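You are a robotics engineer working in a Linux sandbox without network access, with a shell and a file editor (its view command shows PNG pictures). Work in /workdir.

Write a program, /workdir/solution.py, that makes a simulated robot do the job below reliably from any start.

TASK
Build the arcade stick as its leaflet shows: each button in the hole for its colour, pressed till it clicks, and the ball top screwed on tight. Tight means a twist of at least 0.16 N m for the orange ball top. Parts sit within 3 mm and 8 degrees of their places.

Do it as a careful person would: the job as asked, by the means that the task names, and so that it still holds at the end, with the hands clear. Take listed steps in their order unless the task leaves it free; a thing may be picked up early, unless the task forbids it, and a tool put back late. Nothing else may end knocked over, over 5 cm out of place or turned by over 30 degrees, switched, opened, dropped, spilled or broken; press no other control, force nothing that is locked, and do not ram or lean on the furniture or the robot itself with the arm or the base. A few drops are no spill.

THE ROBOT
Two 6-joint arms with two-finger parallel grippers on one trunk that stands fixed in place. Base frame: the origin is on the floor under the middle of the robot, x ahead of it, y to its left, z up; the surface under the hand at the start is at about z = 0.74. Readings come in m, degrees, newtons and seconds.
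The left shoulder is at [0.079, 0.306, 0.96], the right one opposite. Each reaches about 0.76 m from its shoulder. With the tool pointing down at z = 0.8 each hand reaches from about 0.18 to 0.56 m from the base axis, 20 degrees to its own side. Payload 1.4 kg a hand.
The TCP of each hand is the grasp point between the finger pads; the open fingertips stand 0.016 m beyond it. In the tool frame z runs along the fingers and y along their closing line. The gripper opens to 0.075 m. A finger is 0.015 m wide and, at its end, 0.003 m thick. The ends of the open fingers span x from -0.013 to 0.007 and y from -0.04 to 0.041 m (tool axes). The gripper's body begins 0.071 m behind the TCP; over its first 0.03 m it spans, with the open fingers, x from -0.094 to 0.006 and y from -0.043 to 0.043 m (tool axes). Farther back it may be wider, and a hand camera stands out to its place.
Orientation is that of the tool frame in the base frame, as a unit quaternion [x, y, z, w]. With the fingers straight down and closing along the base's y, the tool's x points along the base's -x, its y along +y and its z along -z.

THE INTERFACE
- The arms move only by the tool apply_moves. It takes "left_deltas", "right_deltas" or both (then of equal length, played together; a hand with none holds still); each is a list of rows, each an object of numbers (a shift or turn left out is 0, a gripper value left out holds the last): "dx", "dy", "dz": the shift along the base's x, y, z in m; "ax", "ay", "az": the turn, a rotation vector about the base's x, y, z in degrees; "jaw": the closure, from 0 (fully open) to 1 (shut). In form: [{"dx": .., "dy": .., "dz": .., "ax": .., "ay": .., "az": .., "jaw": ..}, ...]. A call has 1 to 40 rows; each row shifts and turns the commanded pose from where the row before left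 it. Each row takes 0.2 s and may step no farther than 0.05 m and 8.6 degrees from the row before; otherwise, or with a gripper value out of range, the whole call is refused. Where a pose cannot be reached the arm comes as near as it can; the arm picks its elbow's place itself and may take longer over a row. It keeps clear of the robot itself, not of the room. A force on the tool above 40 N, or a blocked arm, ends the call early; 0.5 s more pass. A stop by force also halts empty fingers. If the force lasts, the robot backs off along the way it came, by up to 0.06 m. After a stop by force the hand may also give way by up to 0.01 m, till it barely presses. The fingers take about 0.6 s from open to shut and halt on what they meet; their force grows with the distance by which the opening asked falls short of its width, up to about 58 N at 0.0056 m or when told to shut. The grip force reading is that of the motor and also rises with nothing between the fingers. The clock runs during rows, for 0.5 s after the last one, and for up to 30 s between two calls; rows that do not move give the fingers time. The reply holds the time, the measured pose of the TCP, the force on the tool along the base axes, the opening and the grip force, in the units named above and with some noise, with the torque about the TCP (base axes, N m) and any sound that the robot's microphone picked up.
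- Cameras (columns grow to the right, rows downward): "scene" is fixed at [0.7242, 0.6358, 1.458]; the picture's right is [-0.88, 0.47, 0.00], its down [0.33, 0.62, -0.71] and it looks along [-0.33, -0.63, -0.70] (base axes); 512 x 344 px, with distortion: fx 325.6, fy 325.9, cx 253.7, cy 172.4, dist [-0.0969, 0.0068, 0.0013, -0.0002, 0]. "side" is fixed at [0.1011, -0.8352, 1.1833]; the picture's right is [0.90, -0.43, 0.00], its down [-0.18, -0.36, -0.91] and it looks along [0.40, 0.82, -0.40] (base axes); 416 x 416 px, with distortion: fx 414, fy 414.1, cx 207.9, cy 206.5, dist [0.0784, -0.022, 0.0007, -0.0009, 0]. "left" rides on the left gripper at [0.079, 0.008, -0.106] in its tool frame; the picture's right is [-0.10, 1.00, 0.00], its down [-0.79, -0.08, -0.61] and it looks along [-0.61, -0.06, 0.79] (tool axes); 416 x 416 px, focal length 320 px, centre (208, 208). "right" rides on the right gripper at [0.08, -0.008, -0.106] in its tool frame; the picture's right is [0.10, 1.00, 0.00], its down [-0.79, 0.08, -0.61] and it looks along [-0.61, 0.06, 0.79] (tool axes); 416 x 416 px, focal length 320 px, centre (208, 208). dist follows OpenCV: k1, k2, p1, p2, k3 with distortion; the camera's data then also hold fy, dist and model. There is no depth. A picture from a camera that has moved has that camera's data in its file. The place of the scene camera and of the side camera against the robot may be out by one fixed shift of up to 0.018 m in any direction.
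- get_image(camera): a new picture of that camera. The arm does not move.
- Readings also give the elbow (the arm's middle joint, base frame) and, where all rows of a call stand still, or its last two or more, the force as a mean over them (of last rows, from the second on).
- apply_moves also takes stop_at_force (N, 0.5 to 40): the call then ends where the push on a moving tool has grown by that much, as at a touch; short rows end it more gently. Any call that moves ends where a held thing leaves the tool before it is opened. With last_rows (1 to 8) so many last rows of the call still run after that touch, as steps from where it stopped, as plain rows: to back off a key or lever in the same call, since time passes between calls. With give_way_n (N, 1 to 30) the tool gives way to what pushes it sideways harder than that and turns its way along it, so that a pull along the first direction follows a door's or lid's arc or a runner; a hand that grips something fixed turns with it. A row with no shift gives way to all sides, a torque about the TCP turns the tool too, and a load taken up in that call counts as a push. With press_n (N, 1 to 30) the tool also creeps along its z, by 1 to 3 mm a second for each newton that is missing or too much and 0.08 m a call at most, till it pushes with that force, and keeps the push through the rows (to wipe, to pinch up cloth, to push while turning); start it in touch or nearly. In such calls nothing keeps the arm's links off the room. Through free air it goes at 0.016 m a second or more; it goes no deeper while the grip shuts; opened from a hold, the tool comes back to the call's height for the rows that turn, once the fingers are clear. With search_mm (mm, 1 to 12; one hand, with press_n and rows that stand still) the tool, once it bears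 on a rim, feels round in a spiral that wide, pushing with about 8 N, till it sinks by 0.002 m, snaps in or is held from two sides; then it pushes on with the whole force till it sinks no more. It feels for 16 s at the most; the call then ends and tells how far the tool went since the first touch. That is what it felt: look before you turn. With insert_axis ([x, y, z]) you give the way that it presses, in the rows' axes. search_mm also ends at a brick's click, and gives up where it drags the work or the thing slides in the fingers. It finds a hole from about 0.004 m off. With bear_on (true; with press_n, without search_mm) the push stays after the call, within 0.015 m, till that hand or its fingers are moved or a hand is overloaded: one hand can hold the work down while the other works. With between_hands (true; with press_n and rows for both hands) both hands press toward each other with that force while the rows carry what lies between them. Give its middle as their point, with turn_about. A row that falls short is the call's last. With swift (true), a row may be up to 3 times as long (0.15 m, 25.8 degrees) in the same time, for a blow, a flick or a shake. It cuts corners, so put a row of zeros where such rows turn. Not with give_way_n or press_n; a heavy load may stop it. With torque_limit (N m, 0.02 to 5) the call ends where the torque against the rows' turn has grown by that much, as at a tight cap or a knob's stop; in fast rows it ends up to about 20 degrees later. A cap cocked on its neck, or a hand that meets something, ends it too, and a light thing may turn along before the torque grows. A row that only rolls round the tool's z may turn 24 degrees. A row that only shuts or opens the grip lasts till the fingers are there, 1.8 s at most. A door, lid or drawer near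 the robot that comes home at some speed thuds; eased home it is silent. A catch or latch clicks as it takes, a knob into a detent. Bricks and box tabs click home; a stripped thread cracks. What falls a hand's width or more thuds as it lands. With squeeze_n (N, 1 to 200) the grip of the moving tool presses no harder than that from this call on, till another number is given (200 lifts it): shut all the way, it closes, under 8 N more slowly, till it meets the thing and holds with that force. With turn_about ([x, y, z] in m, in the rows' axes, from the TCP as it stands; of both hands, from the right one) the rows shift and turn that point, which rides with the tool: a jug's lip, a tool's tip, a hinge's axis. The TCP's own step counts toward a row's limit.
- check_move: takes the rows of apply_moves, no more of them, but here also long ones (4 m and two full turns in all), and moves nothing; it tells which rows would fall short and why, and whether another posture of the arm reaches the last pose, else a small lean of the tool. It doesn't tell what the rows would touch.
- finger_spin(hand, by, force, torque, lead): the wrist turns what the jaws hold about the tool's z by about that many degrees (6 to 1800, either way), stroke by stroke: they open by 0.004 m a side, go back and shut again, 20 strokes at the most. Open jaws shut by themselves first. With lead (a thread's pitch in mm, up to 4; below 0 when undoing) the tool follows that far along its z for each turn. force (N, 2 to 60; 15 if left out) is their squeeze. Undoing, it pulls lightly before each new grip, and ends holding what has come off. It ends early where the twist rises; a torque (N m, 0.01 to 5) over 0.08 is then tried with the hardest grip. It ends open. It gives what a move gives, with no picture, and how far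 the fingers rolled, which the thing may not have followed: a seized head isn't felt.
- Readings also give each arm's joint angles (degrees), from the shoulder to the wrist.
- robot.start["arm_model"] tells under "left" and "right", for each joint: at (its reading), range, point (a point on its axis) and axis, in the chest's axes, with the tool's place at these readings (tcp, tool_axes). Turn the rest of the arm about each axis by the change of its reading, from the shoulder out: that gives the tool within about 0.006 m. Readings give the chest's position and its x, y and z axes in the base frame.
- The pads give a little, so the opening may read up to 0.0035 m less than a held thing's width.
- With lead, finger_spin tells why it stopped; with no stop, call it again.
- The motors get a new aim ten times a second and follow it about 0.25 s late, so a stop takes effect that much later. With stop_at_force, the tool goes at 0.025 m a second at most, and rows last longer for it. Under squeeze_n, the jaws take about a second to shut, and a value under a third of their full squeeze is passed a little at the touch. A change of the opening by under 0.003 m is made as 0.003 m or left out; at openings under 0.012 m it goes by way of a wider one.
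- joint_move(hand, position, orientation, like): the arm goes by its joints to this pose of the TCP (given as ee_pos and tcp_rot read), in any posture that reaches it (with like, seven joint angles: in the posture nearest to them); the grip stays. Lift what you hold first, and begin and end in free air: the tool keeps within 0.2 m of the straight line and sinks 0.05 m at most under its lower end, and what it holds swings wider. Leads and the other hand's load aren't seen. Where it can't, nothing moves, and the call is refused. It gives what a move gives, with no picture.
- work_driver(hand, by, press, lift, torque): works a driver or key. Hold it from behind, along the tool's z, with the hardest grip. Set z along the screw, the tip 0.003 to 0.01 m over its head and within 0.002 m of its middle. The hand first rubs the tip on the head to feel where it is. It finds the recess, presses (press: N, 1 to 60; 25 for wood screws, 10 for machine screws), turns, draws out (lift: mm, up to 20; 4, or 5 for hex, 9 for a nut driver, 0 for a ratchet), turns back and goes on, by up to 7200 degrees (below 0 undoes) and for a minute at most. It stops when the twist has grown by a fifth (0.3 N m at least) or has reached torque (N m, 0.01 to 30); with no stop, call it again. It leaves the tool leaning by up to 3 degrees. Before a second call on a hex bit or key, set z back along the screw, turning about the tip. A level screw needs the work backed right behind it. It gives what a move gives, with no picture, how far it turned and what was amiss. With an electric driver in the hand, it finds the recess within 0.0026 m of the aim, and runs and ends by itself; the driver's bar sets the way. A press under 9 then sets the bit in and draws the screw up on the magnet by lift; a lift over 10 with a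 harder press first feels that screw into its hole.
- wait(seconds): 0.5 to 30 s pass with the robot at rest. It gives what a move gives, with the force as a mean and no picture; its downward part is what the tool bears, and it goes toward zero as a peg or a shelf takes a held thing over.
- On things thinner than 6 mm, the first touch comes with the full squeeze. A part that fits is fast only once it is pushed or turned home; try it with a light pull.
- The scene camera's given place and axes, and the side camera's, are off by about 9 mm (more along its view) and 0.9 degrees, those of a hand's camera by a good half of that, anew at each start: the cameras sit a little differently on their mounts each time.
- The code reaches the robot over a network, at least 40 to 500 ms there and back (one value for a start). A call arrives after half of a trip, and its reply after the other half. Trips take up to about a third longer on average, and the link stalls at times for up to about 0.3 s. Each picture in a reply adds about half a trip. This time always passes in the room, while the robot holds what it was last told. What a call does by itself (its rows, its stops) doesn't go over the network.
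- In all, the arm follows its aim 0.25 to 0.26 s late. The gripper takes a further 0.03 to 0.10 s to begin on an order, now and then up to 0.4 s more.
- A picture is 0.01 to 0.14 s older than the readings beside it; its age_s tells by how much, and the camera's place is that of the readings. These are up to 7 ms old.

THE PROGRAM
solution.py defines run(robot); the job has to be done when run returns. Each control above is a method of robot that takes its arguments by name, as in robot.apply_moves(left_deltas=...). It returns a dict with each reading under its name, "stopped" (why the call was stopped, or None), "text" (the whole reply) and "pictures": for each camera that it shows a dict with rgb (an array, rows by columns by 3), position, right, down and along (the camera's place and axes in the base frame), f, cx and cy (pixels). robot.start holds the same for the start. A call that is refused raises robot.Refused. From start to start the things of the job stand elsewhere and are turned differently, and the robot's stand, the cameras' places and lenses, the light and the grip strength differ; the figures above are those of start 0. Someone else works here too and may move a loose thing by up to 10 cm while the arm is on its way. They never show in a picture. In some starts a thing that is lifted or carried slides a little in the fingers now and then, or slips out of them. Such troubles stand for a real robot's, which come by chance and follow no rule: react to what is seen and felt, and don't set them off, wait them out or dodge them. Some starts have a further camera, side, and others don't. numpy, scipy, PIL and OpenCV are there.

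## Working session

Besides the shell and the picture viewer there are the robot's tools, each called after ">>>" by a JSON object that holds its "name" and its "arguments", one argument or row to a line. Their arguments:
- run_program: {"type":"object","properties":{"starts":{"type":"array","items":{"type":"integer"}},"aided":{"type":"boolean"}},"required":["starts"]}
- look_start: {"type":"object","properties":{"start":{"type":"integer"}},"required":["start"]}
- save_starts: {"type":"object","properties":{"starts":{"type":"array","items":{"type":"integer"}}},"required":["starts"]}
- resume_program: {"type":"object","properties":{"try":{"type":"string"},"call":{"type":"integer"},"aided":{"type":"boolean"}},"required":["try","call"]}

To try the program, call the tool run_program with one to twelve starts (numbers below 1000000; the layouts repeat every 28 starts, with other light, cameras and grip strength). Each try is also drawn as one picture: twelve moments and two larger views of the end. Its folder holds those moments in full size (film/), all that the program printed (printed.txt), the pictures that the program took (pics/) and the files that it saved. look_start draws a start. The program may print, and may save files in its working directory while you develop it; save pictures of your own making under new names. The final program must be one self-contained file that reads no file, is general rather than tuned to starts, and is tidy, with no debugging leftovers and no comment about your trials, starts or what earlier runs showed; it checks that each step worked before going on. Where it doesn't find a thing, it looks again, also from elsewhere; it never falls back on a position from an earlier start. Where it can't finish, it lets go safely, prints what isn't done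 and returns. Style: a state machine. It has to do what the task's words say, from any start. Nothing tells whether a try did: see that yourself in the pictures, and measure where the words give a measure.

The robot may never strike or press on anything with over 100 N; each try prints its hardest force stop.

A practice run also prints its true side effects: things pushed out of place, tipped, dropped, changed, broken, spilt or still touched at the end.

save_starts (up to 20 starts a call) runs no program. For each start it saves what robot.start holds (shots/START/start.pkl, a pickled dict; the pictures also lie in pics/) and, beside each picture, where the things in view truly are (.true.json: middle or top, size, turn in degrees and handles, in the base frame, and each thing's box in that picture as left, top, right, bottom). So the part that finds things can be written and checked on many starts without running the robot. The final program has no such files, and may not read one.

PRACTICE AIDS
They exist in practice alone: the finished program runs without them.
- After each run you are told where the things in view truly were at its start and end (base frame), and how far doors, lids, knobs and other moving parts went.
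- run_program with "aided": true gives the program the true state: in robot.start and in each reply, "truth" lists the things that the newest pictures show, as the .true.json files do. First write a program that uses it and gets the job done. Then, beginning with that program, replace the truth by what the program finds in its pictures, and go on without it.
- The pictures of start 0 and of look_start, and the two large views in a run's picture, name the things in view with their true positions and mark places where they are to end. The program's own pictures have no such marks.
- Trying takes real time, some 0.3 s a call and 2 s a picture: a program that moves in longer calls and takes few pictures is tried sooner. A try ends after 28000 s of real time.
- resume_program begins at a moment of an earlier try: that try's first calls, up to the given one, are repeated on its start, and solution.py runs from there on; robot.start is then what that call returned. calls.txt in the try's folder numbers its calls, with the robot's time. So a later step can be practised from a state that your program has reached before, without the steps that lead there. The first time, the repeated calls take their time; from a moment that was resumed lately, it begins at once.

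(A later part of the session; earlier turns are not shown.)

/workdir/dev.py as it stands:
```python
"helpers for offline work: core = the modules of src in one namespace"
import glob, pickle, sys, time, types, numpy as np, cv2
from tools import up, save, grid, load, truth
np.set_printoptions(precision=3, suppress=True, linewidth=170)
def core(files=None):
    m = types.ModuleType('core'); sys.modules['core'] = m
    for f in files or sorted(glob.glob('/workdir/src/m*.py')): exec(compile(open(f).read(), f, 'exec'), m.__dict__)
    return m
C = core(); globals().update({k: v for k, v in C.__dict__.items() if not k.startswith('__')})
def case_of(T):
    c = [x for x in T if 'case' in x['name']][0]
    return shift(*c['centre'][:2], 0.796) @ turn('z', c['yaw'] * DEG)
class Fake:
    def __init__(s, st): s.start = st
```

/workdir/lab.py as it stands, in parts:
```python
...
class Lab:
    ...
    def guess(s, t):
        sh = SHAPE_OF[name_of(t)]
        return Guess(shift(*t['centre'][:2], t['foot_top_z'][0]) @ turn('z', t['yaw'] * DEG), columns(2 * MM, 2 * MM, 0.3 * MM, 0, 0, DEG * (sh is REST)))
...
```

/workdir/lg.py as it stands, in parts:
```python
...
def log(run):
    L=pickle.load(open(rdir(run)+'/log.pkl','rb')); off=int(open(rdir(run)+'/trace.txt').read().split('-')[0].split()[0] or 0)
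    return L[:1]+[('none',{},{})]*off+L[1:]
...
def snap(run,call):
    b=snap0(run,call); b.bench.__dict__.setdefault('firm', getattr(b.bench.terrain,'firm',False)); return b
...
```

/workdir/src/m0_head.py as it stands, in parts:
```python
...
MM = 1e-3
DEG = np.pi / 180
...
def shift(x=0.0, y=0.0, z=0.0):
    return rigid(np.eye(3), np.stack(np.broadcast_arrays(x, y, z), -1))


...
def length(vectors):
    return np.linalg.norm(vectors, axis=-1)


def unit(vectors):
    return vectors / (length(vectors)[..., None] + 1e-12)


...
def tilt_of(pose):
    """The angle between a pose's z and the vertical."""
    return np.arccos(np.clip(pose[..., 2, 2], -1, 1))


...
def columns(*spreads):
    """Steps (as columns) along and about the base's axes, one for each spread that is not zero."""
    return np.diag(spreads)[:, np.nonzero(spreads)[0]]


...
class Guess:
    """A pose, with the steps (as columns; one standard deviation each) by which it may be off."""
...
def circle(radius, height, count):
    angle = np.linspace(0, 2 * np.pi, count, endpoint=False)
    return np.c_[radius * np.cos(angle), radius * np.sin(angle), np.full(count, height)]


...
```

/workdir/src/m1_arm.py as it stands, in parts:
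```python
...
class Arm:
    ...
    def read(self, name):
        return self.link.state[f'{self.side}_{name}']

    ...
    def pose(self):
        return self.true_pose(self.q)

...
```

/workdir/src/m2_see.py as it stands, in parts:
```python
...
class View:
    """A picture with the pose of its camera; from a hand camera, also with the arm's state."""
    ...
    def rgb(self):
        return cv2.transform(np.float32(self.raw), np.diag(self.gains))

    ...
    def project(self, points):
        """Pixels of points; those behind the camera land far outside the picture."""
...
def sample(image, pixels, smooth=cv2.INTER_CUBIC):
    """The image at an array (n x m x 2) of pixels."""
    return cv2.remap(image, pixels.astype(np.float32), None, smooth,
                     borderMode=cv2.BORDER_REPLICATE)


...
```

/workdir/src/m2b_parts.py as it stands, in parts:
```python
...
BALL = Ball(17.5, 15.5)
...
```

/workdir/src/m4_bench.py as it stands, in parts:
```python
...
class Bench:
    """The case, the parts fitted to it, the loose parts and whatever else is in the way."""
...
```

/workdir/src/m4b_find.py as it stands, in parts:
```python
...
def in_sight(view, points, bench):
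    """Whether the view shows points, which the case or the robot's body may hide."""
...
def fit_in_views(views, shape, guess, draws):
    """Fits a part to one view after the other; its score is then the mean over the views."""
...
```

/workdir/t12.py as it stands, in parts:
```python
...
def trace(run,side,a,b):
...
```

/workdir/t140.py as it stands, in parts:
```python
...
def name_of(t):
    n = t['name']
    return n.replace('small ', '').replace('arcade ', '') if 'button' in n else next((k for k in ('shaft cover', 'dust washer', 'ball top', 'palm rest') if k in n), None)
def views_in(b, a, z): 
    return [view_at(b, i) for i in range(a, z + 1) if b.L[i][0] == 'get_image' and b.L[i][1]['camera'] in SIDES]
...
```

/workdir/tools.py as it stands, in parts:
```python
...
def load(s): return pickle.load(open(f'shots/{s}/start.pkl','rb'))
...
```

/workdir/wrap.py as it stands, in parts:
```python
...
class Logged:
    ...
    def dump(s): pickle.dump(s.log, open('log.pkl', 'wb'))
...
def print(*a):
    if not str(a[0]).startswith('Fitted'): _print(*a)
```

>>> {"name": "run_program", "arguments": {
  "starts": [313,321,322,323,324,325,326,327,328,329,330,331],
  "aided": true
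}}

```text
start 313: the program ran to its end; ended at 1377 s after 543 calls; force stops 0; side effects: none; picture: runs/079_start313/film.png
truly, at the start (base frame, m): grey arcade stick case middle [0.465, -0.13, 0.789], turned -90.0 degrees; black shaft cover middle [0.417, 0.072, 0.755], turned 178.0 degrees; white dust washer middle [0.567, 0.138, 0.755], turned -95.0 degrees; wooden palm rest middle [0.593, 0.346, 0.748], turned -98.0 degrees; red arcade button middle [0.43, -0.358, 0.756], turned 122.0 degrees; yellow arcade button middle [0.633, -0.161, 0.756], turned 18.0 degrees; green arcade button middle [0.632, -0.223, 0.756], turned -170.0 degrees; blue arcade button middle [0.291, -0.268, 0.756], turned -74.0 degrees; green arcade button middle [0.264, -0.09, 0.756], turned -45.0 degrees; blue arcade button middle [0.522, -0.388, 0.756], turned 48.0 degrees; red arcade button middle [0.506, -0.499, 0.756], turned -110.0 degrees; yellow arcade button middle [0.376, 0.13, 0.756], turned 86.0 degrees; small white arcade button middle [0.447, -0.413, 0.756], turned 8.0 degrees; small purple arcade button middle [0.623, 0.012, 0.756], turned -25.0 degrees; orange ball top middle [0.247, 0.048, 0.756], turned 55.0 degrees; lever parts board middle [0.539, 0.141, 0.747], turned -95.0 degrees
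truly, at the end (base frame, m): grey arcade stick case middle [0.465, -0.13, 0.789], turned -90.0 degrees; black shaft cover middle [0.48, -0.034, 0.811], turned 168.0 degrees; white dust washer middle [0.48, -0.034, 0.797], turned 24.0 degrees; wooden palm rest middle [0.39, -0.129, 0.804], turned 90.0 degrees; red arcade button middle [0.487, -0.125, 0.791], turned 164.0 degrees; yellow arcade button middle [0.499, -0.166, 0.791], turned -15.0 degrees; green arcade button middle [0.499, -0.207, 0.791], turned -131.0 degrees; blue arcade button middle [0.457, -0.166, 0.791], turned -110.0 degrees; green arcade button middle [0.445, -0.125, 0.791], turned -66.0 degrees; blue arcade button middle [0.491, -0.248, 0.791], turned 81.0 degrees; red arcade button middle [0.457, -0.207, 0.791], turned 170.0 degrees; yellow arcade button middle [0.449, -0.248, 0.791], turned 63.0 degrees; small white arcade button middle [0.542, -0.005, 0.791], turned 55.0 degrees; small purple arcade button middle [0.542, -0.07, 0.791], turned -34.0 degrees; orange ball top middle [0.48, -0.035, 0.845], turned 125.0 degrees; black pickup middle [0.43, -0.59, 0.757], turned -90.0 degrees
Setback: the blue button is not where it was seen.
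The arcade stick is built.
calls 541 clock 1376 real 695 MB [194] setbacks {5: 1} off: []; worst of the rest 1.5 [[128.0], [125.0]]

start 321: the program ran to its end; ended at 1521 s after 642 calls; force stops 0; side effects: none; picture: runs/079_start321/film.png
truly, at the start (base frame, m): grey arcade stick case middle [0.472, -0.093, 0.789], turned 4.0 degrees; black shaft cover middle [0.729, 0.115, 0.755], turned -16.0 degrees; white dust washer middle [0.633, 0.125, 0.755], turned -90.0 degrees; wooden palm rest middle [0.4, 0.278, 0.748], turned -30.0 degrees; red arcade button middle [0.539, -0.372, 0.756], turned 5.0 degrees; yellow arcade button middle [0.313, 0.086, 0.756], turned 127.0 degrees; green arcade button middle [0.313, -0.297, 0.756], turned 116.0 degrees; blue arcade button middle [0.628, -0.362, 0.756], turned 119.0 degrees; green arcade button middle [0.679, -0.193, 0.756], turned -56.0 degrees; blue arcade button middle [0.379, -0.258, 0.756], turned 56.0 degrees; red arcade button middle [0.387, -0.481, 0.756], turned -31.0 degrees; yellow arcade button middle [0.673, 0.003, 0.756], turned 164.0 degrees; small white arcade button middle [0.308, -0.362, 0.756], turned -108.0 degrees; small purple arcade button middle [0.425, 0.058, 0.756], turned 36.0 degrees; orange ball top middle [0.733, 0.195, 0.756], turned 14.0 degrees; black pickup middle [0.48, -0.59, 0.757], turned -90.0 degrees
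truly, at the end (base frame, m): grey arcade stick case middle [0.438, -0.102, 0.789], turned 7.0 degrees; black shaft cover middle [0.342, -0.098, 0.811], turned -53.0 degrees; white dust washer middle [0.342, -0.098, 0.797], turned -143.0 degrees; wooden palm rest middle [0.448, -0.176, 0.804], turned 7.0 degrees; red arcade button middle [0.431, -0.081, 0.791], turned 29.0 degrees; yellow arcade button middle [0.557, -0.104, 0.791], turned 163.0 degrees; green arcade button middle [0.436, -0.123, 0.791], turned 168.0 degrees; blue arcade button middle [0.475, -0.106, 0.791], turned -173.0 degrees; green arcade button middle [0.511, -0.059, 0.791], turned -37.0 degrees; blue arcade button middle [0.552, -0.062, 0.791], turned -136.0 degrees; red arcade button middle [0.516, -0.101, 0.791], turned -39.0 degrees; yellow arcade button middle [0.47, -0.064, 0.791], turned 147.0 degrees; small white arcade button middle [0.305, -0.041, 0.791], turned -33.0 degrees; small purple arcade button middle [0.37, -0.033, 0.791], turned 49.0 degrees; orange ball top middle [0.342, -0.099, 0.845], turned -28.0 degrees; black pickup middle [0.48, -0.59, 0.757], turned -90.0 degrees
Setback: the white button is not where it was seen.
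The arcade stick is built.
calls 640 clock 1521 real 782 MB [194] setbacks {0: 1} off: []; worst of the rest 1.2 [[-29.0], [-29.0], [-28.0]]

start 322: the program ran to its end; ended at 1347 s after 559 calls; force stops 0; side effects: none; picture: runs/079_start322/film.png
truly, at the start (base frame, m): grey arcade stick case middle [0.465, -0.13, 0.789], turned -90.0 degrees; black shaft cover middle [0.493, 0.15, 0.747], turned 58.0 degrees; white dust washer middle [0.593, 0.122, 0.755], turned -119.0 degrees; wooden palm rest middle [0.364, 0.29, 0.748], turned 3.0 degrees; red arcade button middle [0.376, -0.419, 0.756], turned -106.0 degrees; yellow arcade button middle [0.414, 0.091, 0.756], turned -102.0 degrees; green arcade button middle [0.623, -0.425, 0.756], turned -7.0 degrees; blue arcade button middle [0.62, -0.09, 0.756], turned -170.0 degrees; green arcade button middle [0.263, 0.039, 0.756], turned 173.0 degrees; blue arcade button middle [0.607, -0.169, 0.756], turned 178.0 degrees; red arcade button middle [0.566, -0.34, 0.756], turned -65.0 degrees; yellow arcade button middle [0.397, 0.176, 0.756], turned -99.0 degrees; small white arcade button middle [0.625, -0.284, 0.756], turned -31.0 degrees; small purple arcade button middle [0.243, -0.029, 0.756], turned -38.0 degrees; orange ball top middle [0.264, -0.094, 0.756], turned -80.0 degrees; lever parts board middle [0.569, 0.136, 0.747], turned -119.0 degrees
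truly, at the end (base frame, m): grey arcade stick case middle [0.465, -0.13, 0.789], turned -90.0 degrees; black shaft cover middle [0.48, -0.035, 0.811], turned -48.0 degrees; white dust washer middle [0.481, -0.035, 0.797], turned -129.0 degrees; wooden palm rest middle [0.39, -0.129, 0.804], turned -90.0 degrees; red arcade button middle [0.457, -0.207, 0.791], turned -126.0 degrees; yellow arcade button middle [0.499, -0.166, 0.791], turned 19.0 degrees; green arcade button middle [0.499, -0.207, 0.791], turned 57.0 degrees; blue arcade button middle [0.457, -0.166, 0.791], turned 147.0 degrees; green arcade button middle [0.445, -0.125, 0.791], turned 137.0 degrees; blue arcade button middle [0.491, -0.248, 0.791], turned -166.0 degrees; red arcade button middle [0.487, -0.125, 0.791], turned 44.0 degrees; yellow arcade button middle [0.449, -0.248, 0.791], turned -114.0 degrees; small white arcade button middle [0.542, -0.005, 0.791], turned -1.0 degrees; small purple arcade button middle [0.542, -0.07, 0.791], turned 175.0 degrees; orange ball top middle [0.48, -0.035, 0.845], turned 172.0 degrees; black pickup middle [0.43, -0.59, 0.757], turned -90.0 degrees
Setback: the hand does not get at the yellow button.
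The arcade stick is built.
calls 557 clock 1346 real 717 MB [195] setbacks {3: 1} off: []; worst of the rest 1.5 [[175.0], [172.0]]

start 323: the program ran to its end; ended at 1180 s after 535 calls; force stops 0; side effects: none; picture: runs/079_start323/film.png
truly, at the start (base frame, m): grey arcade stick case middle [0.383, 0.25, 0.789], turned 41.0 degrees; black shaft cover middle [0.476, 0.467, 0.755], turned -16.0 degrees; white dust washer middle [0.422, 0.577, 0.755], turned -32.0 degrees; wooden palm rest middle [0.158, 0.725, 0.748], turned -142.0 degrees; red arcade button middle [0.509, 0.05, 0.756], turned -105.0 degrees; yellow arcade button middle [0.227, 0.488, 0.756], turned -9.0 degrees; green arcade button middle [0.611, 0.051, 0.756], turned -148.0 degrees; blue arcade button middle [0.6, 0.169, 0.756], turned -110.0 degrees; green arcade button middle [0.282, 0.371, 0.756], turned -44.0 degrees; blue arcade button middle [0.574, 0.001, 0.756], turned -9.0 degrees; red arcade button middle [0.541, 0.461, 0.756], turned -130.0 degrees; yellow arcade button middle [0.139, 0.509, 0.756], turned 63.0 degrees; small white arcade button middle [0.687, 0.295, 0.756], turned -118.0 degrees; small purple arcade button middle [0.29, 0.608, 0.756], turned 74.0 degrees; orange ball top middle [0.603, 0.343, 0.756], turned 67.0 degrees; lever parts board middle [0.407, 0.553, 0.747], turned -32.0 degrees
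truly, at the end (base frame, m): grey arcade stick case middle [0.383, 0.25, 0.789], turned 41.0 degrees; black shaft cover middle [0.302, 0.198, 0.811], turned -60.0 degrees; white dust washer middle [0.302, 0.199, 0.797], turned -37.0 degrees; wooden palm rest middle [0.432, 0.194, 0.804], turned -138.0 degrees; red arcade button middle [0.365, 0.263, 0.791], turned 173.0 degrees; yellow arcade button middle [0.388, 0.299, 0.791], turned -72.0 degrees; green arcade button middle [0.393, 0.232, 0.791], turned -134.0 degrees; blue arcade button middle [0.455, 0.348, 0.791], turned -91.0 degrees; green arcade button middle [0.419, 0.326, 0.791], turned -71.0 degrees; blue arcade button middle [0.416, 0.268, 0.791], turned 23.0 degrees; red arcade button middle [0.446, 0.295, 0.791], turned 121.0 degrees; yellow arcade button middle [0.482, 0.316, 0.791], turned 20.0 degrees; small white arcade button middle [0.239, 0.225, 0.791], turned 172.0 degrees; small purple arcade button middle [0.287, 0.268, 0.791], turned 14.0 degrees; orange ball top middle [0.302, 0.198, 0.845], turned -80.0 degrees; lever parts board middle [0.407, 0.553, 0.747], turned -32.0 degrees
The arcade stick is built.
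calls 533 clock 1179 real 645 MB [195] setbacks {} off: []; worst of the rest 1.5 [[-80.0], [-80.0], [-80.0]]

start 324: the program ran to its end; ended at 1432 s after 591 calls; force stops 0; side effects: none; picture: runs/079_start324/film.png
truly, at the start (base frame, m): grey arcade stick case middle [0.504, 0.02, 0.789], turned 36.0 degrees; black shaft cover middle [0.697, 0.269, 0.755], turned -41.0 degrees; white dust washer middle [0.633, 0.275, 0.755], turned -90.0 degrees; wooden palm rest middle [0.669, 0.504, 0.748], turned -170.0 degrees; red arcade button middle [0.281, -0.307, 0.756], turned 15.0 degrees; yellow arcade button middle [0.607, 0.382, 0.756], turned 23.0 degrees; green arcade button middle [0.323, -0.217, 0.756], turned 153.0 degrees; blue arcade button middle [0.573, -0.281, 0.756], turned 16.0 degrees; green arcade button middle [0.288, 0.362, 0.756], turned 22.0 degrees; blue arcade button middle [0.442, -0.339, 0.756], turned 41.0 degrees; red arcade button middle [0.413, -0.251, 0.756], turned -64.0 degrees; yellow arcade button middle [0.266, 0.163, 0.756], turned 47.0 degrees; small white arcade button middle [0.505, -0.254, 0.756], turned 2.0 degrees; small purple arcade button middle [0.495, 0.391, 0.756], turned -101.0 degrees; orange ball top middle [0.47, 0.248, 0.756], turned 75.0 degrees; black pickup middle [0.48, -0.44, 0.757], turned -90.0 degrees
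truly, at the end (base frame, m): grey arcade stick case middle [0.504, 0.02, 0.789], turned 36.0 degrees; black shaft cover middle [0.419, -0.024, 0.811], turned -92.0 degrees; white dust washer middle [0.418, -0.023, 0.797], turned -129.0 degrees; wooden palm rest middle [0.547, -0.04, 0.804], turned -144.0 degrees; red arcade button middle [0.571, 0.059, 0.791], turned 72.0 degrees; yellow arcade button middle [0.609, 0.077, 0.791], turned -6.0 degrees; green arcade button middle [0.512, 0.001, 0.791], turned 47.0 degrees; blue arcade button middle [0.584, 0.111, 0.791], turned 52.0 degrees; green arcade button middle [0.546, 0.093, 0.791], turned -130.0 degrees; blue arcade button middle [0.538, 0.035, 0.791], turned 56.0 degrees; red arcade button middle [0.487, 0.035, 0.791], turned -35.0 degrees; yellow arcade button middle [0.513, 0.069, 0.791], turned -47.0 degrees; small white arcade button middle [0.358, 0.008, 0.791], turned 41.0 degrees; small purple arcade button middle [0.41, 0.047, 0.791], turned -148.0 degrees; orange ball top middle [0.419, -0.024, 0.845], turned -51.0 degrees; silver pickup middle [0.48, -0.515, 0.757], turned -90.0 degrees
The arcade stick is built.
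calls 589 clock 1431 real 742 MB [195] setbacks {} off: []; worst of the rest 1.0 [[-51.0], [-50.0], [-51.0]]

start 325: the program ran to its end; ended at 1450 s after 577 calls; force stops 0; side effects: none; picture: runs/079_start325/film.png
truly, at the start (base frame, m): grey arcade stick case middle [0.44, -0.019, 0.789], turned -90.0 degrees; black shaft cover middle [0.452, 0.19, 0.755], turned -113.0 degrees; white dust washer middle [0.573, 0.21, 0.755], turned -90.0 degrees; wooden palm rest middle [0.589, 0.412, 0.748], turned 111.0 degrees; red arcade button middle [0.652, -0.11, 0.756], turned -116.0 degrees; yellow arcade button middle [0.242, 0.228, 0.756], turned 116.0 degrees; green arcade button middle [0.327, -0.285, 0.756], turned 23.0 degrees; blue arcade button middle [0.496, -0.252, 0.756], turned -27.0 degrees; green arcade button middle [0.251, 0.051, 0.756], turned -87.0 degrees; blue arcade button middle [0.585, -0.309, 0.756], turned 149.0 degrees; red arcade button middle [0.299, -0.202, 0.756], turned -21.0 degrees; yellow arcade button middle [0.398, 0.281, 0.756], turned -81.0 degrees; small white arcade button middle [0.385, -0.351, 0.756], turned -77.0 degrees; small purple arcade button middle [0.597, 0.065, 0.756], turned -141.0 degrees; orange ball top middle [0.66, -0.004, 0.756], turned 125.0 degrees; black pickup middle [0.43, -0.49, 0.757], turned -90.0 degrees
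truly, at the end (base frame, m): grey arcade stick case middle [0.44, -0.019, 0.789], turned -90.0 degrees; black shaft cover middle [0.455, 0.077, 0.811], turned -118.0 degrees; white dust washer middle [0.455, 0.076, 0.797], turned 55.0 degrees; wooden palm rest middle [0.365, -0.019, 0.804], turned -90.0 degrees; red arcade button middle [0.462, -0.014, 0.791], turned -98.0 degrees; yellow arcade button middle [0.424, -0.137, 0.791], turned 53.0 degrees; green arcade button middle [0.474, -0.096, 0.791], turned 86.0 degrees; blue arcade button middle [0.466, -0.137, 0.791], turned -3.0 degrees; green arcade button middle [0.42, -0.014, 0.791], turned -144.0 degrees; blue arcade button middle [0.432, -0.055, 0.791], turned -127.0 degrees; red arcade button middle [0.432, -0.096, 0.791], turned 63.0 degrees; yellow arcade button middle [0.474, -0.055, 0.791], turned -116.0 degrees; small white arcade button middle [0.517, 0.106, 0.791], turned -26.0 degrees; small purple arcade button middle [0.517, 0.041, 0.791], turned -147.0 degrees; orange ball top middle [0.455, 0.076, 0.845], turned 22.0 degrees; black pickup middle [0.43, -0.49, 0.757], turned -90.0 degrees
The arcade stick is built.
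calls 575 clock 1449 real 740 MB [194] setbacks {} off: []; worst of the rest 1.2 [[27.0], [22.0]]

start 326: the program ran to its end; ended at 1297 s after 557 calls; force stops 0; side effects: none; picture: runs/079_start326/film.png
truly, at the start (base frame, m): grey arcade stick case middle [0.368, 0.06, 0.789], turned 169.0 degrees; black shaft cover middle [0.664, 0.171, 0.755], turned -9.0 degrees; white dust washer middle [0.659, 0.339, 0.755], turned -92.0 degrees; wooden palm rest middle [0.43, 0.453, 0.748], turned -177.0 degrees; red arcade button middle [0.649, -0.193, 0.756], turned 28.0 degrees; yellow arcade button middle [0.195, 0.244, 0.756], turned 122.0 degrees; green arcade button middle [0.647, -0.113, 0.756], turned -53.0 degrees; blue arcade button middle [0.444, -0.221, 0.756], turned -118.0 degrees; green arcade button middle [0.483, 0.359, 0.756], turned 4.0 degrees; blue arcade button middle [0.52, 0.237, 0.756], turned -47.0 degrees; red arcade button middle [0.62, -0.041, 0.756], turned -165.0 degrees; yellow arcade button middle [0.592, 0.208, 0.756], turned 170.0 degrees; small white arcade button middle [0.342, -0.283, 0.756], turned 48.0 degrees; small purple arcade button middle [0.512, 0.529, 0.756], turned -23.0 degrees; orange ball top middle [0.353, 0.279, 0.756], turned 46.0 degrees; black pickup middle [0.43, -0.39, 0.757], turned -90.0 degrees
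truly, at the end (base frame, m): grey arcade stick case middle [0.368, 0.06, 0.789], turned 169.0 degrees; black shaft cover middle [0.459, 0.027, 0.811], turned -120.0 degrees; white dust washer middle [0.458, 0.028, 0.797], turned -125.0 degrees; wooden palm rest middle [0.382, 0.133, 0.804], turned 169.0 degrees; red arcade button middle [0.294, 0.082, 0.791], turned 129.0 degrees; yellow arcade button middle [0.327, 0.033, 0.791], turned 108.0 degrees; green arcade button middle [0.377, 0.079, 0.791], turned -23.0 degrees; blue arcade button middle [0.335, 0.074, 0.791], turned -76.0 degrees; green arcade button middle [0.286, 0.041, 0.791], turned -55.0 degrees; blue arcade button middle [0.248, 0.056, 0.791], turned -79.0 degrees; red arcade button middle [0.369, 0.037, 0.791], turned -144.0 degrees; yellow arcade button middle [0.256, 0.098, 0.791], turned 122.0 degrees; small white arcade button middle [0.477, -0.039, 0.791], turned -179.0 degrees; small purple arcade button middle [0.413, -0.027, 0.791], turned -93.0 degrees; orange ball top middle [0.459, 0.027, 0.845], turned -84.0 degrees; silver pickup middle [0.43, -0.465, 0.757], turned -90.0 degrees
The arcade stick is built.
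calls 555 clock 1296 real 685 MB [195] setbacks {} off: []; worst of the rest 1.4 [[-85.0], [-85.0], [-84.0]]

start 327: the program ran to its end; ended at 1426 s after 526 calls; force stops 0; side effects: none; picture: runs/079_start327/film.png
truly, at the start (base frame, m): grey arcade stick case middle [0.562, -0.046, 0.789], turned -6.0 degrees; black shaft cover middle [0.677, 0.251, 0.755], turned -147.0 degrees; white dust washer middle [0.707, 0.155, 0.755], turned -89.0 degrees; wooden palm rest middle [0.356, 0.271, 0.748], turned 88.0 degrees; red arcade button middle [0.575, -0.356, 0.756], turned 163.0 degrees; yellow arcade button middle [0.369, 0.104, 0.756], turned -173.0 degrees; green arcade button middle [0.354, -0.099, 0.756], turned -152.0 degrees; blue arcade button middle [0.499, -0.353, 0.756], turned 39.0 degrees; green arcade button middle [0.572, 0.241, 0.756], turned -5.0 degrees; blue arcade button middle [0.434, -0.336, 0.756], turned -58.0 degrees; red arcade button middle [0.705, -0.219, 0.756], turned -60.0 degrees; yellow arcade button middle [0.497, 0.213, 0.756], turned -67.0 degrees; small white arcade button middle [0.34, -0.426, 0.756], turned -128.0 degrees; small purple arcade button middle [0.575, 0.352, 0.756], turned -110.0 degrees; orange ball top middle [0.568, 0.153, 0.756], turned -133.0 degrees
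truly, at the end (base frame, m): grey arcade stick case middle [0.562, -0.046, 0.789], turned -6.0 degrees; black shaft cover middle [0.469, -0.021, 0.811], turned 178.0 degrees; white dust washer middle [0.468, -0.021, 0.797], turned -129.0 degrees; wooden palm rest middle [0.554, -0.12, 0.804], turned -6.0 degrees; red arcade button middle [0.638, -0.062, 0.791], turned -159.0 degrees; yellow arcade button middle [0.678, -0.074, 0.791], turned 163.0 degrees; green arcade button middle [0.555, -0.065, 0.791], turned -146.0 degrees; blue arcade button middle [0.682, -0.032, 0.791], turned 68.0 degrees; green arcade button middle [0.642, -0.02, 0.791], turned -29.0 degrees; blue arcade button middle [0.597, -0.058, 0.791], turned -16.0 degrees; red arcade button middle [0.559, -0.024, 0.791], turned -40.0 degrees; yellow arcade button middle [0.601, -0.016, 0.791], turned -85.0 degrees; small white arcade button middle [0.446, 0.044, 0.791], turned 49.0 degrees; small purple arcade button middle [0.51, 0.037, 0.791], turned -146.0 degrees; orange ball top middle [0.469, -0.021, 0.845], turned -141.0 degrees; black pickup middle [0.53, -0.54, 0.757], turned -90.0 degrees
The arcade stick is built.
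calls 524 clock 1425 real 739 MB [195] setbacks {} off: []; worst of the rest 1.1 [[-142.0], [-141.0]]

start 328: the program ran to its end; ended at 1322 s after 550 calls; force stops 0; side effects: none; picture: runs/079_start328/film.png
truly, at the start (base frame, m): grey arcade stick case middle [0.416, -0.094, 0.789], turned -178.0 degrees; black shaft cover middle [0.384, 0.264, 0.755], turned -179.0 degrees; white dust washer middle [0.583, 0.175, 0.755], turned -90.0 degrees; wooden palm rest middle [0.511, 0.36, 0.748], turned 124.0 degrees; red arcade button middle [0.258, -0.282, 0.756], turned -167.0 degrees; yellow arcade button middle [0.37, 0.198, 0.756], turned -132.0 degrees; green arcade button middle [0.507, -0.298, 0.756], turned -37.0 degrees; blue arcade button middle [0.382, -0.244, 0.756], turned -85.0 degrees; green arcade button middle [0.548, 0.07, 0.756], turned -120.0 degrees; blue arcade button middle [0.625, -0.273, 0.756], turned -131.0 degrees; red arcade button middle [0.381, -0.351, 0.756], turned -7.0 degrees; yellow arcade button middle [0.255, 0.248, 0.756], turned -89.0 degrees; small white arcade button middle [0.498, -0.375, 0.756], turned -89.0 degrees; small purple arcade button middle [0.614, -0.061, 0.756], turned 85.0 degrees; orange ball top middle [0.393, 0.079, 0.756], turned 175.0 degrees; black pickup middle [0.43, -0.54, 0.757], turned -90.0 degrees
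truly, at the end (base frame, m): grey arcade stick case middle [0.416, -0.094, 0.789], turned -178.0 degrees; black shaft cover middle [0.511, -0.106, 0.811], turned 32.0 degrees; white dust washer middle [0.511, -0.106, 0.797], turned -65.0 degrees; wooden palm rest middle [0.413, -0.02, 0.804], turned -178.0 degrees; red arcade button middle [0.422, -0.116, 0.791], turned -177.0 degrees; yellow arcade button middle [0.382, -0.129, 0.791], turned 75.0 degrees; green arcade button middle [0.341, -0.131, 0.791], turned -8.0 degrees; blue arcade button middle [0.299, -0.124, 0.791], turned -31.0 degrees; green arcade button middle [0.421, -0.074, 0.791], turned -140.0 degrees; blue arcade button middle [0.38, -0.087, 0.791], turned -91.0 degrees; red arcade button middle [0.339, -0.089, 0.791], turned 49.0 degrees; yellow arcade button middle [0.298, -0.082, 0.791], turned -96.0 degrees; small white arcade button middle [0.544, -0.167, 0.791], turned -173.0 degrees; small purple arcade button middle [0.479, -0.169, 0.791], turned 96.0 degrees; orange ball top middle [0.512, -0.106, 0.845], turned 148.0 degrees; black pickup middle [0.43, -0.54, 0.757], turned -90.0 degrees
The arcade stick is built.
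calls 548 clock 1321 real 684 MB [189] setbacks {} off: []; worst of the rest 1.0 [[148.0], [149.0], [148.0]]

start 329: the program ran to its end; ended at 1636 s after 682 calls; force stops 0; side effects: none; picture: runs/079_start329/film.png
truly, at the start (base frame, m): grey arcade stick case middle [0.365, 0.374, 0.789], turned -41.0 degrees; black shaft cover middle [0.314, 0.648, 0.755], turned -115.0 degrees; white dust washer middle [0.213, 0.618, 0.755], turned -21.0 degrees; wooden palm rest middle [0.168, 0.795, 0.748], turned 38.0 degrees; red arcade button middle [0.535, 0.258, 0.756], turned -37.0 degrees; yellow arcade button middle [0.158, 0.465, 0.756], turned -17.0 degrees; green arcade button middle [0.234, 0.234, 0.756], turned -64.0 degrees; blue arcade button middle [0.432, 0.117, 0.756], turned -94.0 degrees; green arcade button middle [-0.02, 0.569, 0.756], turned -46.0 degrees; blue arcade button middle [0.479, 0.474, 0.756], turned -63.0 degrees; red arcade button middle [0.599, 0.296, 0.756], turned -5.0 degrees; yellow arcade button middle [0.181, 0.309, 0.756], turned 46.0 degrees; small white arcade button middle [0.519, 0.077, 0.756], turned -131.0 degrees; small purple arcade button middle [0.419, 0.56, 0.756], turned 179.0 degrees; orange ball top middle [0.292, 0.552, 0.757], turned 124.0 degrees; lever parts board middle [0.203, 0.592, 0.747], turned -21.0 degrees
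truly, at the end (base frame, m): grey arcade stick case middle [0.385, 0.384, 0.789], turned -49.0 degrees; black shaft cover middle [0.334, 0.465, 0.811], turned -135.0 degrees; white dust washer middle [0.333, 0.465, 0.797], turned 15.0 degrees; wooden palm rest middle [0.328, 0.335, 0.804], turned -49.0 degrees; red arcade button middle [0.398, 0.402, 0.791], turned -84.0 degrees; yellow arcade button middle [0.45, 0.284, 0.791], turned 4.0 degrees; green arcade button middle [0.461, 0.348, 0.791], turned 1.0 degrees; blue arcade button middle [0.403, 0.351, 0.791], turned -59.0 degrees; green arcade button middle [0.367, 0.374, 0.791], turned -137.0 degrees; blue arcade button middle [0.482, 0.312, 0.791], turned -115.0 degrees; red arcade button middle [0.43, 0.32, 0.791], turned 1.0 degrees; yellow arcade button middle [0.434, 0.379, 0.791], turned 16.0 degrees; small white arcade button middle [0.361, 0.528, 0.791], turned -177.0 degrees; small purple arcade button middle [0.404, 0.479, 0.791], turned 106.0 degrees; orange ball top middle [0.334, 0.465, 0.845], turned 99.0 degrees; lever parts board middle [0.203, 0.592, 0.747], turned -21.0 degrees
Setback: the ball top does not go in.
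Setback: the ball top does not go in.
The arcade stick is built.
calls 680 clock 1636 real 862 MB [194] setbacks {12: 2} off: []; worst of the rest 1.3 [[98.0], [98.0], [99.0]]

start 330: the program ran to its end; ended at 1662 s after 661 calls; force stops 0; side effects: none; picture: runs/079_start330/film.png
truly, at the start (base frame, m): grey arcade stick case middle [0.431, -0.095, 0.789], turned 168.0 degrees; black shaft cover middle [0.536, 0.124, 0.755], turned 136.0 degrees; white dust washer middle [0.658, 0.168, 0.755], turned -90.0 degrees; wooden palm rest middle [0.54, 0.282, 0.748], turned -5.0 degrees; red arcade button middle [0.599, -0.319, 0.756], turned 115.0 degrees; yellow arcade button middle [0.411, 0.2, 0.756], turned 0.0 degrees; green arcade button middle [0.571, -0.42, 0.756], turned 141.0 degrees; blue arcade button middle [0.471, -0.401, 0.756], turned 105.0 degrees; green arcade button middle [0.401, 0.074, 0.756], turned -11.0 degrees; blue arcade button middle [0.44, -0.332, 0.756], turned -156.0 degrees; red arcade button middle [0.664, -0.153, 0.756], turned -119.0 degrees; yellow arcade button middle [0.562, 0.37, 0.756], turned -74.0 degrees; small white arcade button middle [0.53, -0.29, 0.756], turned 110.0 degrees; small purple arcade button middle [0.383, 0.274, 0.756], turned 46.0 degrees; orange ball top middle [0.669, -0.018, 0.756], turned -2.0 degrees; black pickup middle [0.48, -0.54, 0.757], turned -90.0 degrees
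truly, at the end (base frame, m): grey arcade stick case middle [0.421, -0.082, 0.789], turned 171.0 degrees; black shaft cover middle [0.512, -0.11, 0.811], turned 93.0 degrees; white dust washer middle [0.512, -0.11, 0.797], turned -129.0 degrees; wooden palm rest middle [0.431, -0.008, 0.804], turned -9.0 degrees; red arcade button middle [0.346, -0.062, 0.791], turned -179.0 degrees; yellow arcade button middle [0.38, -0.11, 0.791], turned -24.0 degrees; green arcade button middle [0.429, -0.063, 0.791], turned 93.0 degrees; blue arcade button middle [0.386, -0.068, 0.791], turned 156.0 degrees; green arcade button middle [0.34, -0.104, 0.791], turned -116.0 degrees; blue arcade button middle [0.3, -0.09, 0.791], turned -122.0 degrees; red arcade button middle [0.422, -0.104, 0.791], turned -119.0 degrees; yellow arcade button middle [0.307, -0.048, 0.791], turned 120.0 degrees; small white arcade button middle [0.533, -0.177, 0.791], turned 71.0 degrees; small purple arcade button middle [0.469, -0.167, 0.791], turned -65.0 degrees; orange ball top middle [0.512, -0.111, 0.845], turned -130.0 degrees; black pickup middle [0.48, -0.54, 0.757], turned -90.0 degrees
Setback: the white button is not where it was seen.
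Setback: the hand does not get at the red button.
The arcade stick is built.
calls 659 clock 1661 real 816 MB [195] setbacks {0: 1, 8: 1} off: []; worst of the rest 1.9 [[-131.0], [-130.0], [-130.0]]

start 331: the program ran to its end; ended at 1310 s after 557 calls; force stops 0; side effects: none; picture: runs/079_start331/film.png
truly, at the start (base frame, m): grey arcade stick case middle [0.437, -0.033, 0.789], turned -4.0 degrees; black shaft cover middle [0.659, -0.061, 0.755], turned 84.0 degrees; white dust washer middle [0.621, 0.175, 0.755], turned -88.0 degrees; wooden palm rest middle [0.402, 0.367, 0.748], turned 67.0 degrees; red arcade button middle [0.234, -0.259, 0.756], turned -32.0 degrees; yellow arcade button middle [0.223, 0.044, 0.756], turned -123.0 degrees; green arcade button middle [0.436, -0.268, 0.756], turned 103.0 degrees; blue arcade button middle [0.679, -0.293, 0.756], turned -145.0 degrees; green arcade button middle [0.474, 0.182, 0.756], turned -81.0 degrees; blue arcade button middle [0.491, -0.184, 0.756], turned -64.0 degrees; red arcade button middle [0.561, -0.355, 0.756], turned -63.0 degrees; yellow arcade button middle [0.344, 0.15, 0.756], turned 93.0 degrees; small white arcade button middle [0.638, -0.108, 0.756], turned 127.0 degrees; small purple arcade button middle [0.436, 0.12, 0.756], turned -12.0 degrees; orange ball top middle [0.61, 0.315, 0.756], turned -29.0 degrees; black pickup middle [0.48, -0.54, 0.757], turned -90.0 degrees
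truly, at the end (base frame, m): grey arcade stick case middle [0.437, -0.033, 0.789], turned -4.0 degrees; black shaft cover middle [0.344, -0.012, 0.811], turned 84.0 degrees; white dust washer middle [0.344, -0.012, 0.797], turned 167.0 degrees; wooden palm rest middle [0.431, -0.107, 0.804], turned -4.0 degrees; red arcade button middle [0.433, -0.011, 0.791], turned 9.0 degrees; yellow arcade button middle [0.553, -0.057, 0.791], turned -41.0 degrees; green arcade button middle [0.43, -0.053, 0.791], turned 138.0 degrees; blue arcade button middle [0.472, -0.044, 0.791], turned -113.0 degrees; green arcade button middle [0.516, -0.004, 0.791], turned -100.0 degrees; blue arcade button middle [0.556, -0.015, 0.791], turned -50.0 degrees; red arcade button middle [0.513, -0.046, 0.791], turned -18.0 degrees; yellow arcade button middle [0.475, -0.002, 0.791], turned -19.0 degrees; small white arcade button middle [0.317, 0.052, 0.791], turned -169.0 degrees; small purple arcade button middle [0.382, 0.048, 0.791], turned -41.0 degrees; orange ball top middle [0.343, -0.012, 0.845], turned 180.0 degrees; black pickup middle [0.48, -0.54, 0.757], turned -90.0 degrees
The arcade stick is built.
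calls 555 clock 1309 real 700 MB [195] setbacks {} off: []; worst of the rest 1.1 [[-180.0], [-180.0], [180.0]]
```

```bash
cd /workdir && cat src/m*.py > solution.py; grep -v colour runs/079_start329/trace.txt | grep -A16 "=== ball" | head -22 | cut -c1-130; for r in 322 330; do grep -v colour runs/079_start$r/trace.txt | grep -B3 -A7 "not get at" | cut -c1-130; done
```

```text
410-410 choose 0s  === ball top 
410-418 study 9s 0.82/1.0 0.87/0.4 0.86/0.3 0.87/0.4 0.82/0.8 0.34/1.0 
418-418 plan 2s  left cost 1.0 lean 0 direct
418-427 pick 7s 0.76/0.9 0.68/1.1 0.71/0.9 
427-455 bring 55s 0.63/1.4 0.63/0.5 0.63/0.5 0.60/1.3 0.61/0.3 0.61/0.4 SETBACK the ball top does not go in
455-457 recover 1s  
457-485 bring 51s 0.64/1.5 0.66/0.6 0.68/0.9 0.61/0.5 0.60/0.7 0.62/0.8 SETBACK the ball top does not go in
485-487 recover 1s  
487-493 put_aside 8s 0.56/0.7 0.59/0.2 0.60/0.2 
493-495 reassess 2s  
495-495 choose 0s  === ball top 
495-504 study 9s 0.80/0.6 0.78/0.9 0.81/0.4 0.89/0.5 0.88/0.4 0.78/0.6 
504-504 plan 6s  left cost 23.6 lean 15 spot
504-514 pick 7s 0.86/1.1 0.86/1.8 0.87/0.8 
514-521 hand_over 11s 0.65/1.7 0.66/0.9 0.66/0.8 
521-521 choose 0s  === ball top 
521-530 study 10s 0.86/1.0 0.61/0.2 0.82/1.6 0.87/0.8 0.73/0.6 0.61/0.1 
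530-530 plan 7s  left cost 12.3 lean 35 spot
530-539 pick 7s 0.86/1.1 0.85/2.1 0.83/0.9 
539-546 hand_over 12s 0.65/0.8 0.65/0.2 0.65/0.2 
546-546 choose 0s  === ball top 
546-554 study 9s 0.78/0.1 0.73/0.9 0.77/0.2 0.77/1.2 0.89/0.9 0.73/0.7 
163-167 press 2s  
167-167 choose 0s  === yellow button 
167-167 plan 1s  right cost 3.5 lean 0 direct
167-179 pick 8s 0.79/0.2 0.78/1.0 0.73/0.9 0.74/0.8 0.73/0.5 0.67/0.8 SETBACK the hand does not get at the yellow button
179-182 recover 1s  
182-184 reassess 3s  
184-184 choose 0s  === yellow button 
184-184 plan 2s  right cost 4.0 lean 0 direct
184-193 pick 6s 0.73/0.7 0.65/0.5 0.53/0.3 
193-202 bring 9s 0.46/1.1 0.46/0.6 0.46/0.6 
202-203 inspect 1s 0.74/0.7 0.75/3.0 
329-333 press 3s  
333-333 choose 0s  === red button 
333-333 plan 1s  right cost 4.1 lean 15 direct
333-345 pick 8s 0.75/0.4 0.79/2.5 0.69/0.9 0.65/1.9 0.65/0.9 0.74/2.1 SETBACK the hand does not get at the red button
345-348 recover 1s  
348-350 reassess 2s  
350-350 choose 0s  === red button 
350-350 plan 1s  right cost 4.2 lean 15 direct
350-359 pick 7s 0.82/0.7 0.72/0.7 0.68/1.0 
359-368 bring 9s 0.57/1.1 0.57/0.7 0.57/0.7 
368-369 inspect 1s 0.68/0.6 0.73/4.0 
```

```bash
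cd /workdir && python3 lg.py calls 079_start322 168 180 | cut -c1-150;  python3 lg.py calls 079_start330 334 346 | cut -c1-150; cat > t167.py <<'E'
from t140 import *
L=log('079_start329')
for i in (1,60,410,418,427,455,485,493,504,514,521,539,546,554):
    T=[t for x in L[max(i-2,0):i+1] for t in (x[2].get('truth') or []) if name_of(t)=='ball top']
    if T: print(i,T[-1]['centre'],T[-1]['tilt'],T[-1]['yaw'])
for i in (418,504,530):
    b=snap('079_start329',i); print(i,b.part.guess.pose[:3,2],tilt_of(b.part.guess.pose)/DEG)
for run,a,z,nm in (('079_start322',168,180,'yellow button'),('079_start330',334,346,'red button')):
    L=log(run); b=snap(run,a-1); p=b.part.place
    print(run,p,[min((t['centre'] for t in L[i][2].get('truth') or [] if name_of(t)==nm),key=lambda c:length(c-p),default=None) for i in range(a,z)])
E
python3 t167.py; python3 lg.py pics 079_start329 411 418
```

```text
168 r 40 d [-80.3 230.6 -29.6] jaw 0.39 p [405.5 110.9 829.9] F [-0.6, -1.0, -0.6] Tz -0.01 w 46.0
169 get_image
170 r 13 d [ -0.4   3.  -30.6]  p [404.6 116.1 801.7] F [0.4, 0.0, 0.1] Tz -0.03 w 46.0
171 get_image
172 r 9 d [ -0.3  -1.3 -20.4]  p [405.1 115.7 784.2] F [0.0, 0.3, -0.2] Tz -0.02 w 46.0
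173 get_image
174 r 2 d [-0.3 -1.6 -3. ]  p [403.8 112.8 776.3] F [-1.4, -2.4, 0.6] Tz -0.04 w 46.0
175 get_image
176 r 2 d [1.7 0.8 4.9]  p [406.4 115.7 783.8] F [0.3, -1.5, 1.1] Tz 0.01 w 46.0
177 get_image
178 r 2 d [-0.9 -2.4 -2.6]  p [402.2 109.9 773.1] F [0.4, -0.2, -1.3] Tz -0.01 w 46.0
179 get_image
180 r 1 d [-3.  -1.7 -6.5]  p [401.6 110.4 773.3] F [1.8, 2.4, -0.6] Tz -0.03 w 46.0
334 r 26 d [ 199.3 -248.4  -36.3] jaw 0.39 p [ 592.4 -324.2  820.3] F [-0.4, -0.2, -0.2] Tz 0.02 w 46.4
335 get_image
336 r 12 d [  4.3   2.7 -28.1]  p [ 596.3 -320.9  799.5] F [-0.7, 0.3, 0.0] Tz 0.01 w 46.4
337 get_image
338 r 11 d [  2.6   1.6 -25.5]  p [ 601.5 -320.   773.4] F [1.0, -0.7, 0.8] Tz 0.01 w 46.4
339 get_image
340 r 2 d [-2.7 -0.1  0.4]  p [ 598.1 -320.4  770.7] F [4.2, 0.6, 0.0] Tz 0.02 w 46.4
341 get_image
342 r 2 d [1.3 1.2 3.6]  p [ 596.8 -318.7  770.3] F [0.3, -1.0, 0.0] Tz -0.02 w 46.4
343 get_image
344 r 2 d [ 2.7 -1.2  4.1]  p [ 604.3 -319.5  783. ] F [-0.9, -0.7, 0.1] Tz -0.01 w 46.4
345 get_image
346 r 1 d [ 3.1 -0.8  4.7]  p [ 604.8 -319.5  782.9] F [-0.8, -0.2, -0.3] Tz -0.01 w 46.4
1 [0.292, 0.552, 0.757] 115 124.0
60 [0.292, 0.552, 0.757] 115 124.0
410 [0.292, 0.552, 0.757] 115 124.0
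418 [0.292, 0.552, 0.757] 115 124.0
427 [0.293, 0.551, 0.803] 115 126.0
455 [0.334, 0.464, 0.873] 114 49.0
485 [0.335, 0.462, 0.874] 114 72.0
493 [0.452, 0.075, 0.756] 140 -16.0
504 [0.452, 0.075, 0.756] 140 -16.0
514 [0.454, 0.071, 0.801] 140 -17.0
521 [0.368, 0.624, 0.757] 89 -134.0
539 [0.359, 0.631, 0.801] 89 -134.0
546 [0.397, 0.131, 0.756] 0 61.0
554 [0.397, 0.131, 0.756] 0 61.0
418 [0. 0. 1.] 0.0
504 [-0.073 -0.637 -0.768] 140.1425056371279
530 [-0.727  0.685  0.041] 87.67566719259739
079_start322 [0.41  0.092 0.762] [[0.414, 0.091, 0.756], [0.414, 0.091, 0.756], [0.414, 0.091, 0.756], [0.414, 0.091, 0.756], [0.414, 0.091, 0.756], [0.414, 0.091, 0.756], [0.414, 0.091, 0.756], [0.414, 0.091, 0.756], [0.414, 0.091, 0.756], [0.414, 0.091, 0.756], [0.414, 0.091, 0.756], [0.414, 0.091, 0.756]]
079_start330 [ 0.598 -0.323  0.762] [[0.599, -0.319, 0.756], [0.599, -0.319, 0.756], [0.599, -0.319, 0.756], [0.599, -0.319, 0.756], [0.599, -0.319, 0.756], [0.599, -0.319, 0.756], [0.599, -0.319, 0.756], [0.599, -0.319, 0.756], [0.599, -0.319, 0.756], [0.599, -0.319, 0.756], [0.599, -0.319, 0.756], [0.599, -0.319, 0.756]]
```

View /workdir/v/a.png

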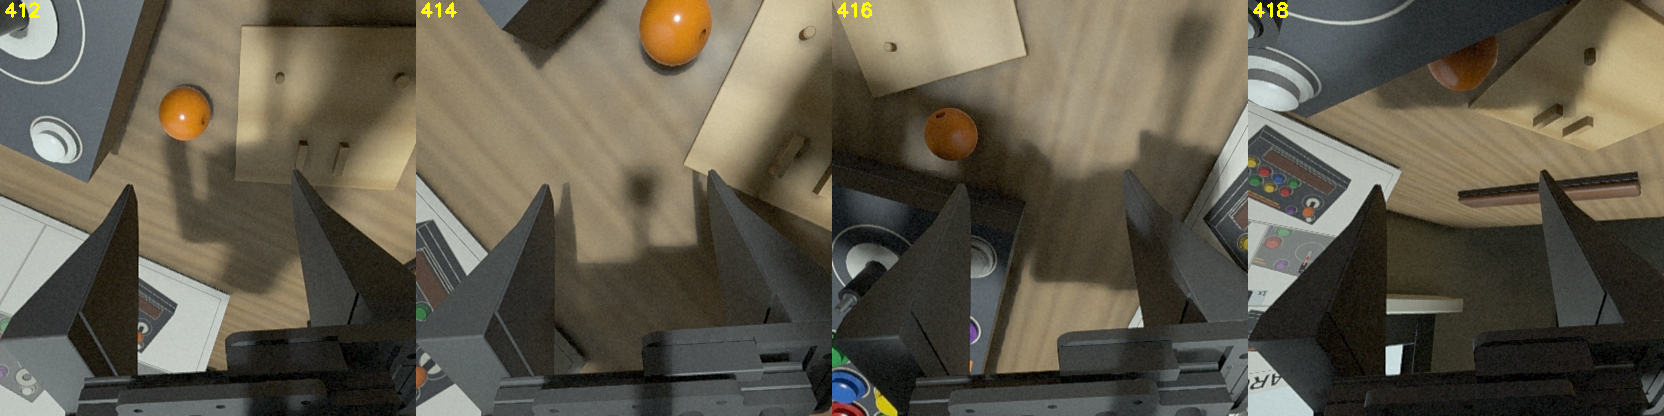

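```bash
cd /workdir && cat > t168.py <<'E'
from t140 import *
import multiprocessing as mp
def one(d):
    run=os.path.basename(d); out=[]
    try:
        for seg in open(d+'/trace.txt').read().split('=== ball top')[1:]:
            l=seg.split('\n')[1]
            if ' study ' not in l: l=next((x for x in seg.split('\n')[1:] if 'colour' not in x),'')
            if ' study ' not in l or 'SETBACK' in l: continue
            a,z=map(int,l.split()[0].split('-')); b=snap(run,z)
            T=[t for x in b.L[a:z+1] for t in (x[2].get('truth') or []) if name_of(t)=='ball top']
            if not T or b.part.shape is not BALL: continue
            V=views_in(b,a+1,z); c=b.part.place; guess=Guess(shift(*c-BALL.middle),columns(MM,MM,MM,0,0,0)); items=[]
            for v in V:
                f=fit_in_views([v],BALL,guess,1); v.field=None; v.arm=None
                items.append((v,f.seen[:3,3]+BALL.middle,f.score))
            out.append((run,a,T[-1]['tilt'],T[-1]['yaw'],c,b.bench.case,items))
    except Exception as e: print(run,e)
    return out
if __name__=='__main__':
    D=[d for d in sorted(glob.glob('runs/0[5-7]*_start*')) if os.path.exists(d+'/snaps.pkl')]
    with mp.Pool(2) as P: R=sum(P.map(one,D,1),[])
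    R=[r[:6]+([(dict(v.__dict__),s,k) for v,s,k in r[6]],) for r in R]
    pickle.dump(R,open('t168.pkl','wb')); print(len(R),sum(r[2]>60 for r in R))
E
OMP_NUM_THREADS=1 timeout 570 python3 t168.py | tail -5
```

```text
147 20
```

```bash
cd /workdir && cat > t169.py <<'E'
from lg import *
R=pickle.load(open('t168.pkl','rb'))
rng=np.random.default_rng(0); directions=unit(rng.normal(size=(6000,3))); across=unit(np.cross(directions,rng.normal(size=(6000,3))))
rim=circle(1,0,8)[:,:2]@np.stack([across,np.cross(directions,across)],1)
def dark(r,blur=0.8,ri=1.6,ro=5,f0=0.3,t0=0.3,how='min',depth=15.5,slide=0):
    bench=Bench(); bench.case=r[5]; sums,total=0,t0
    for d,seen,score in r[6]:
        v=View.__new__(View); v.__dict__.update(d)
        places=seen+depth*MM*directions
        red=np.log(cv2.GaussianBlur(v.rgb[...,0],(0,0),blur)+8)
        inner,outer=(sample(red,v.project(places[:,None]+radius*MM*rim),cv2.INTER_LINEAR) for radius in (ri,ro))
        facing=(unit(v.eye-places)*directions).sum(1)
        w=np.clip(facing-f0,0,1)*in_sight(v,places,bench)*(score>0.25)
        o=outer.min(1) if how=='min' else np.sort(outer,1)[:,1]
        sums,total=sums+w*(o-inner.mean(1)),total+w
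    D=sums/total; return D.max(),directions[D.argmax()]
if __name__=='__main__':
  for kw in ({},dict(how='2'),dict(depth=16.5),dict(depth=17),dict(depth=17,ro=4.5),dict(depth=17,blur=0.6),dict(depth=17,f0=0.2)):
    out=[(r[2],*dark(r,**kw),r[0],r[1]) for r in R]
    hid=sorted((o[1] for o in out if o[0]<30),reverse=True)
    vis=sorted((o[1],o[0],abs(np.degrees(np.arccos(-o[2][2]))-o[0])) for o in out if o[0]>=75)
    print(kw,'hidden',np.round(hid[:5],2),'visible',' '.join('%.2f/%d/%.0f'%v for v in vis[:9]), 'err %.1f'%np.median([v[2] for v in vis]))
E
OMP_NUM_THREADS=1 timeout 570 python3 t169.py
```

```text
{} hidden [0.03 0.03 0.03 0.02 0.02] visible 0.00/89/23 0.00/89/6 0.01/89/42 0.07/162/1 0.11/115/2 0.16/140/7 0.22/140/1 0.22/89/1 0.32/89/2 err 1.8
{'how': '2'} hidden [0.06 0.06 0.05 0.04 0.04] visible 0.00/89/6 0.02/89/42 0.02/89/55 0.09/162/17 0.14/115/2 0.19/140/5 0.22/140/1 0.27/89/0 0.33/89/2 err 2.0
{'depth': 16.5} hidden [0.04 0.03 0.03 0.02 0.02] visible 0.00/89/23 0.00/89/9 0.01/89/45 0.10/162/4 0.13/115/7 0.18/140/6 0.21/140/1 0.23/89/3 0.33/89/3 err 3.3
{'depth': 17} hidden [0.04 0.04 0.04 0.03 0.03] visible 0.00/89/18 0.00/89/23 0.01/89/47 0.08/162/8 0.11/115/10 0.16/140/5 0.22/140/1 0.23/89/6 0.33/89/2 err 5.2
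{'depth': 17, 'ro': 4.5} hidden [0.04 0.03 0.03 0.03 0.03] visible 0.00/89/18 0.00/89/23 0.01/89/45 0.07/162/8 0.13/115/10 0.14/140/5 0.20/140/1 0.24/89/6 0.32/115/5 err 4.8
{'depth': 17, 'blur': 0.6} hidden [0.06 0.04 0.04 0.04 0.04] visible 0.00/89/18 0.00/89/23 0.01/89/47 0.11/162/8 0.13/115/10 0.20/140/5 0.25/89/6 0.27/140/1 0.37/89/6 err 5.4
{'depth': 17, 'f0': 0.2} hidden [0.05 0.04 0.04 0.03 0.03] visible 0.00/89/18 0.00/89/23 0.00/89/23 0.08/162/8 0.12/115/10 0.16/140/5 0.22/140/1 0.26/89/6 0.35/89/2 err 5.2
```

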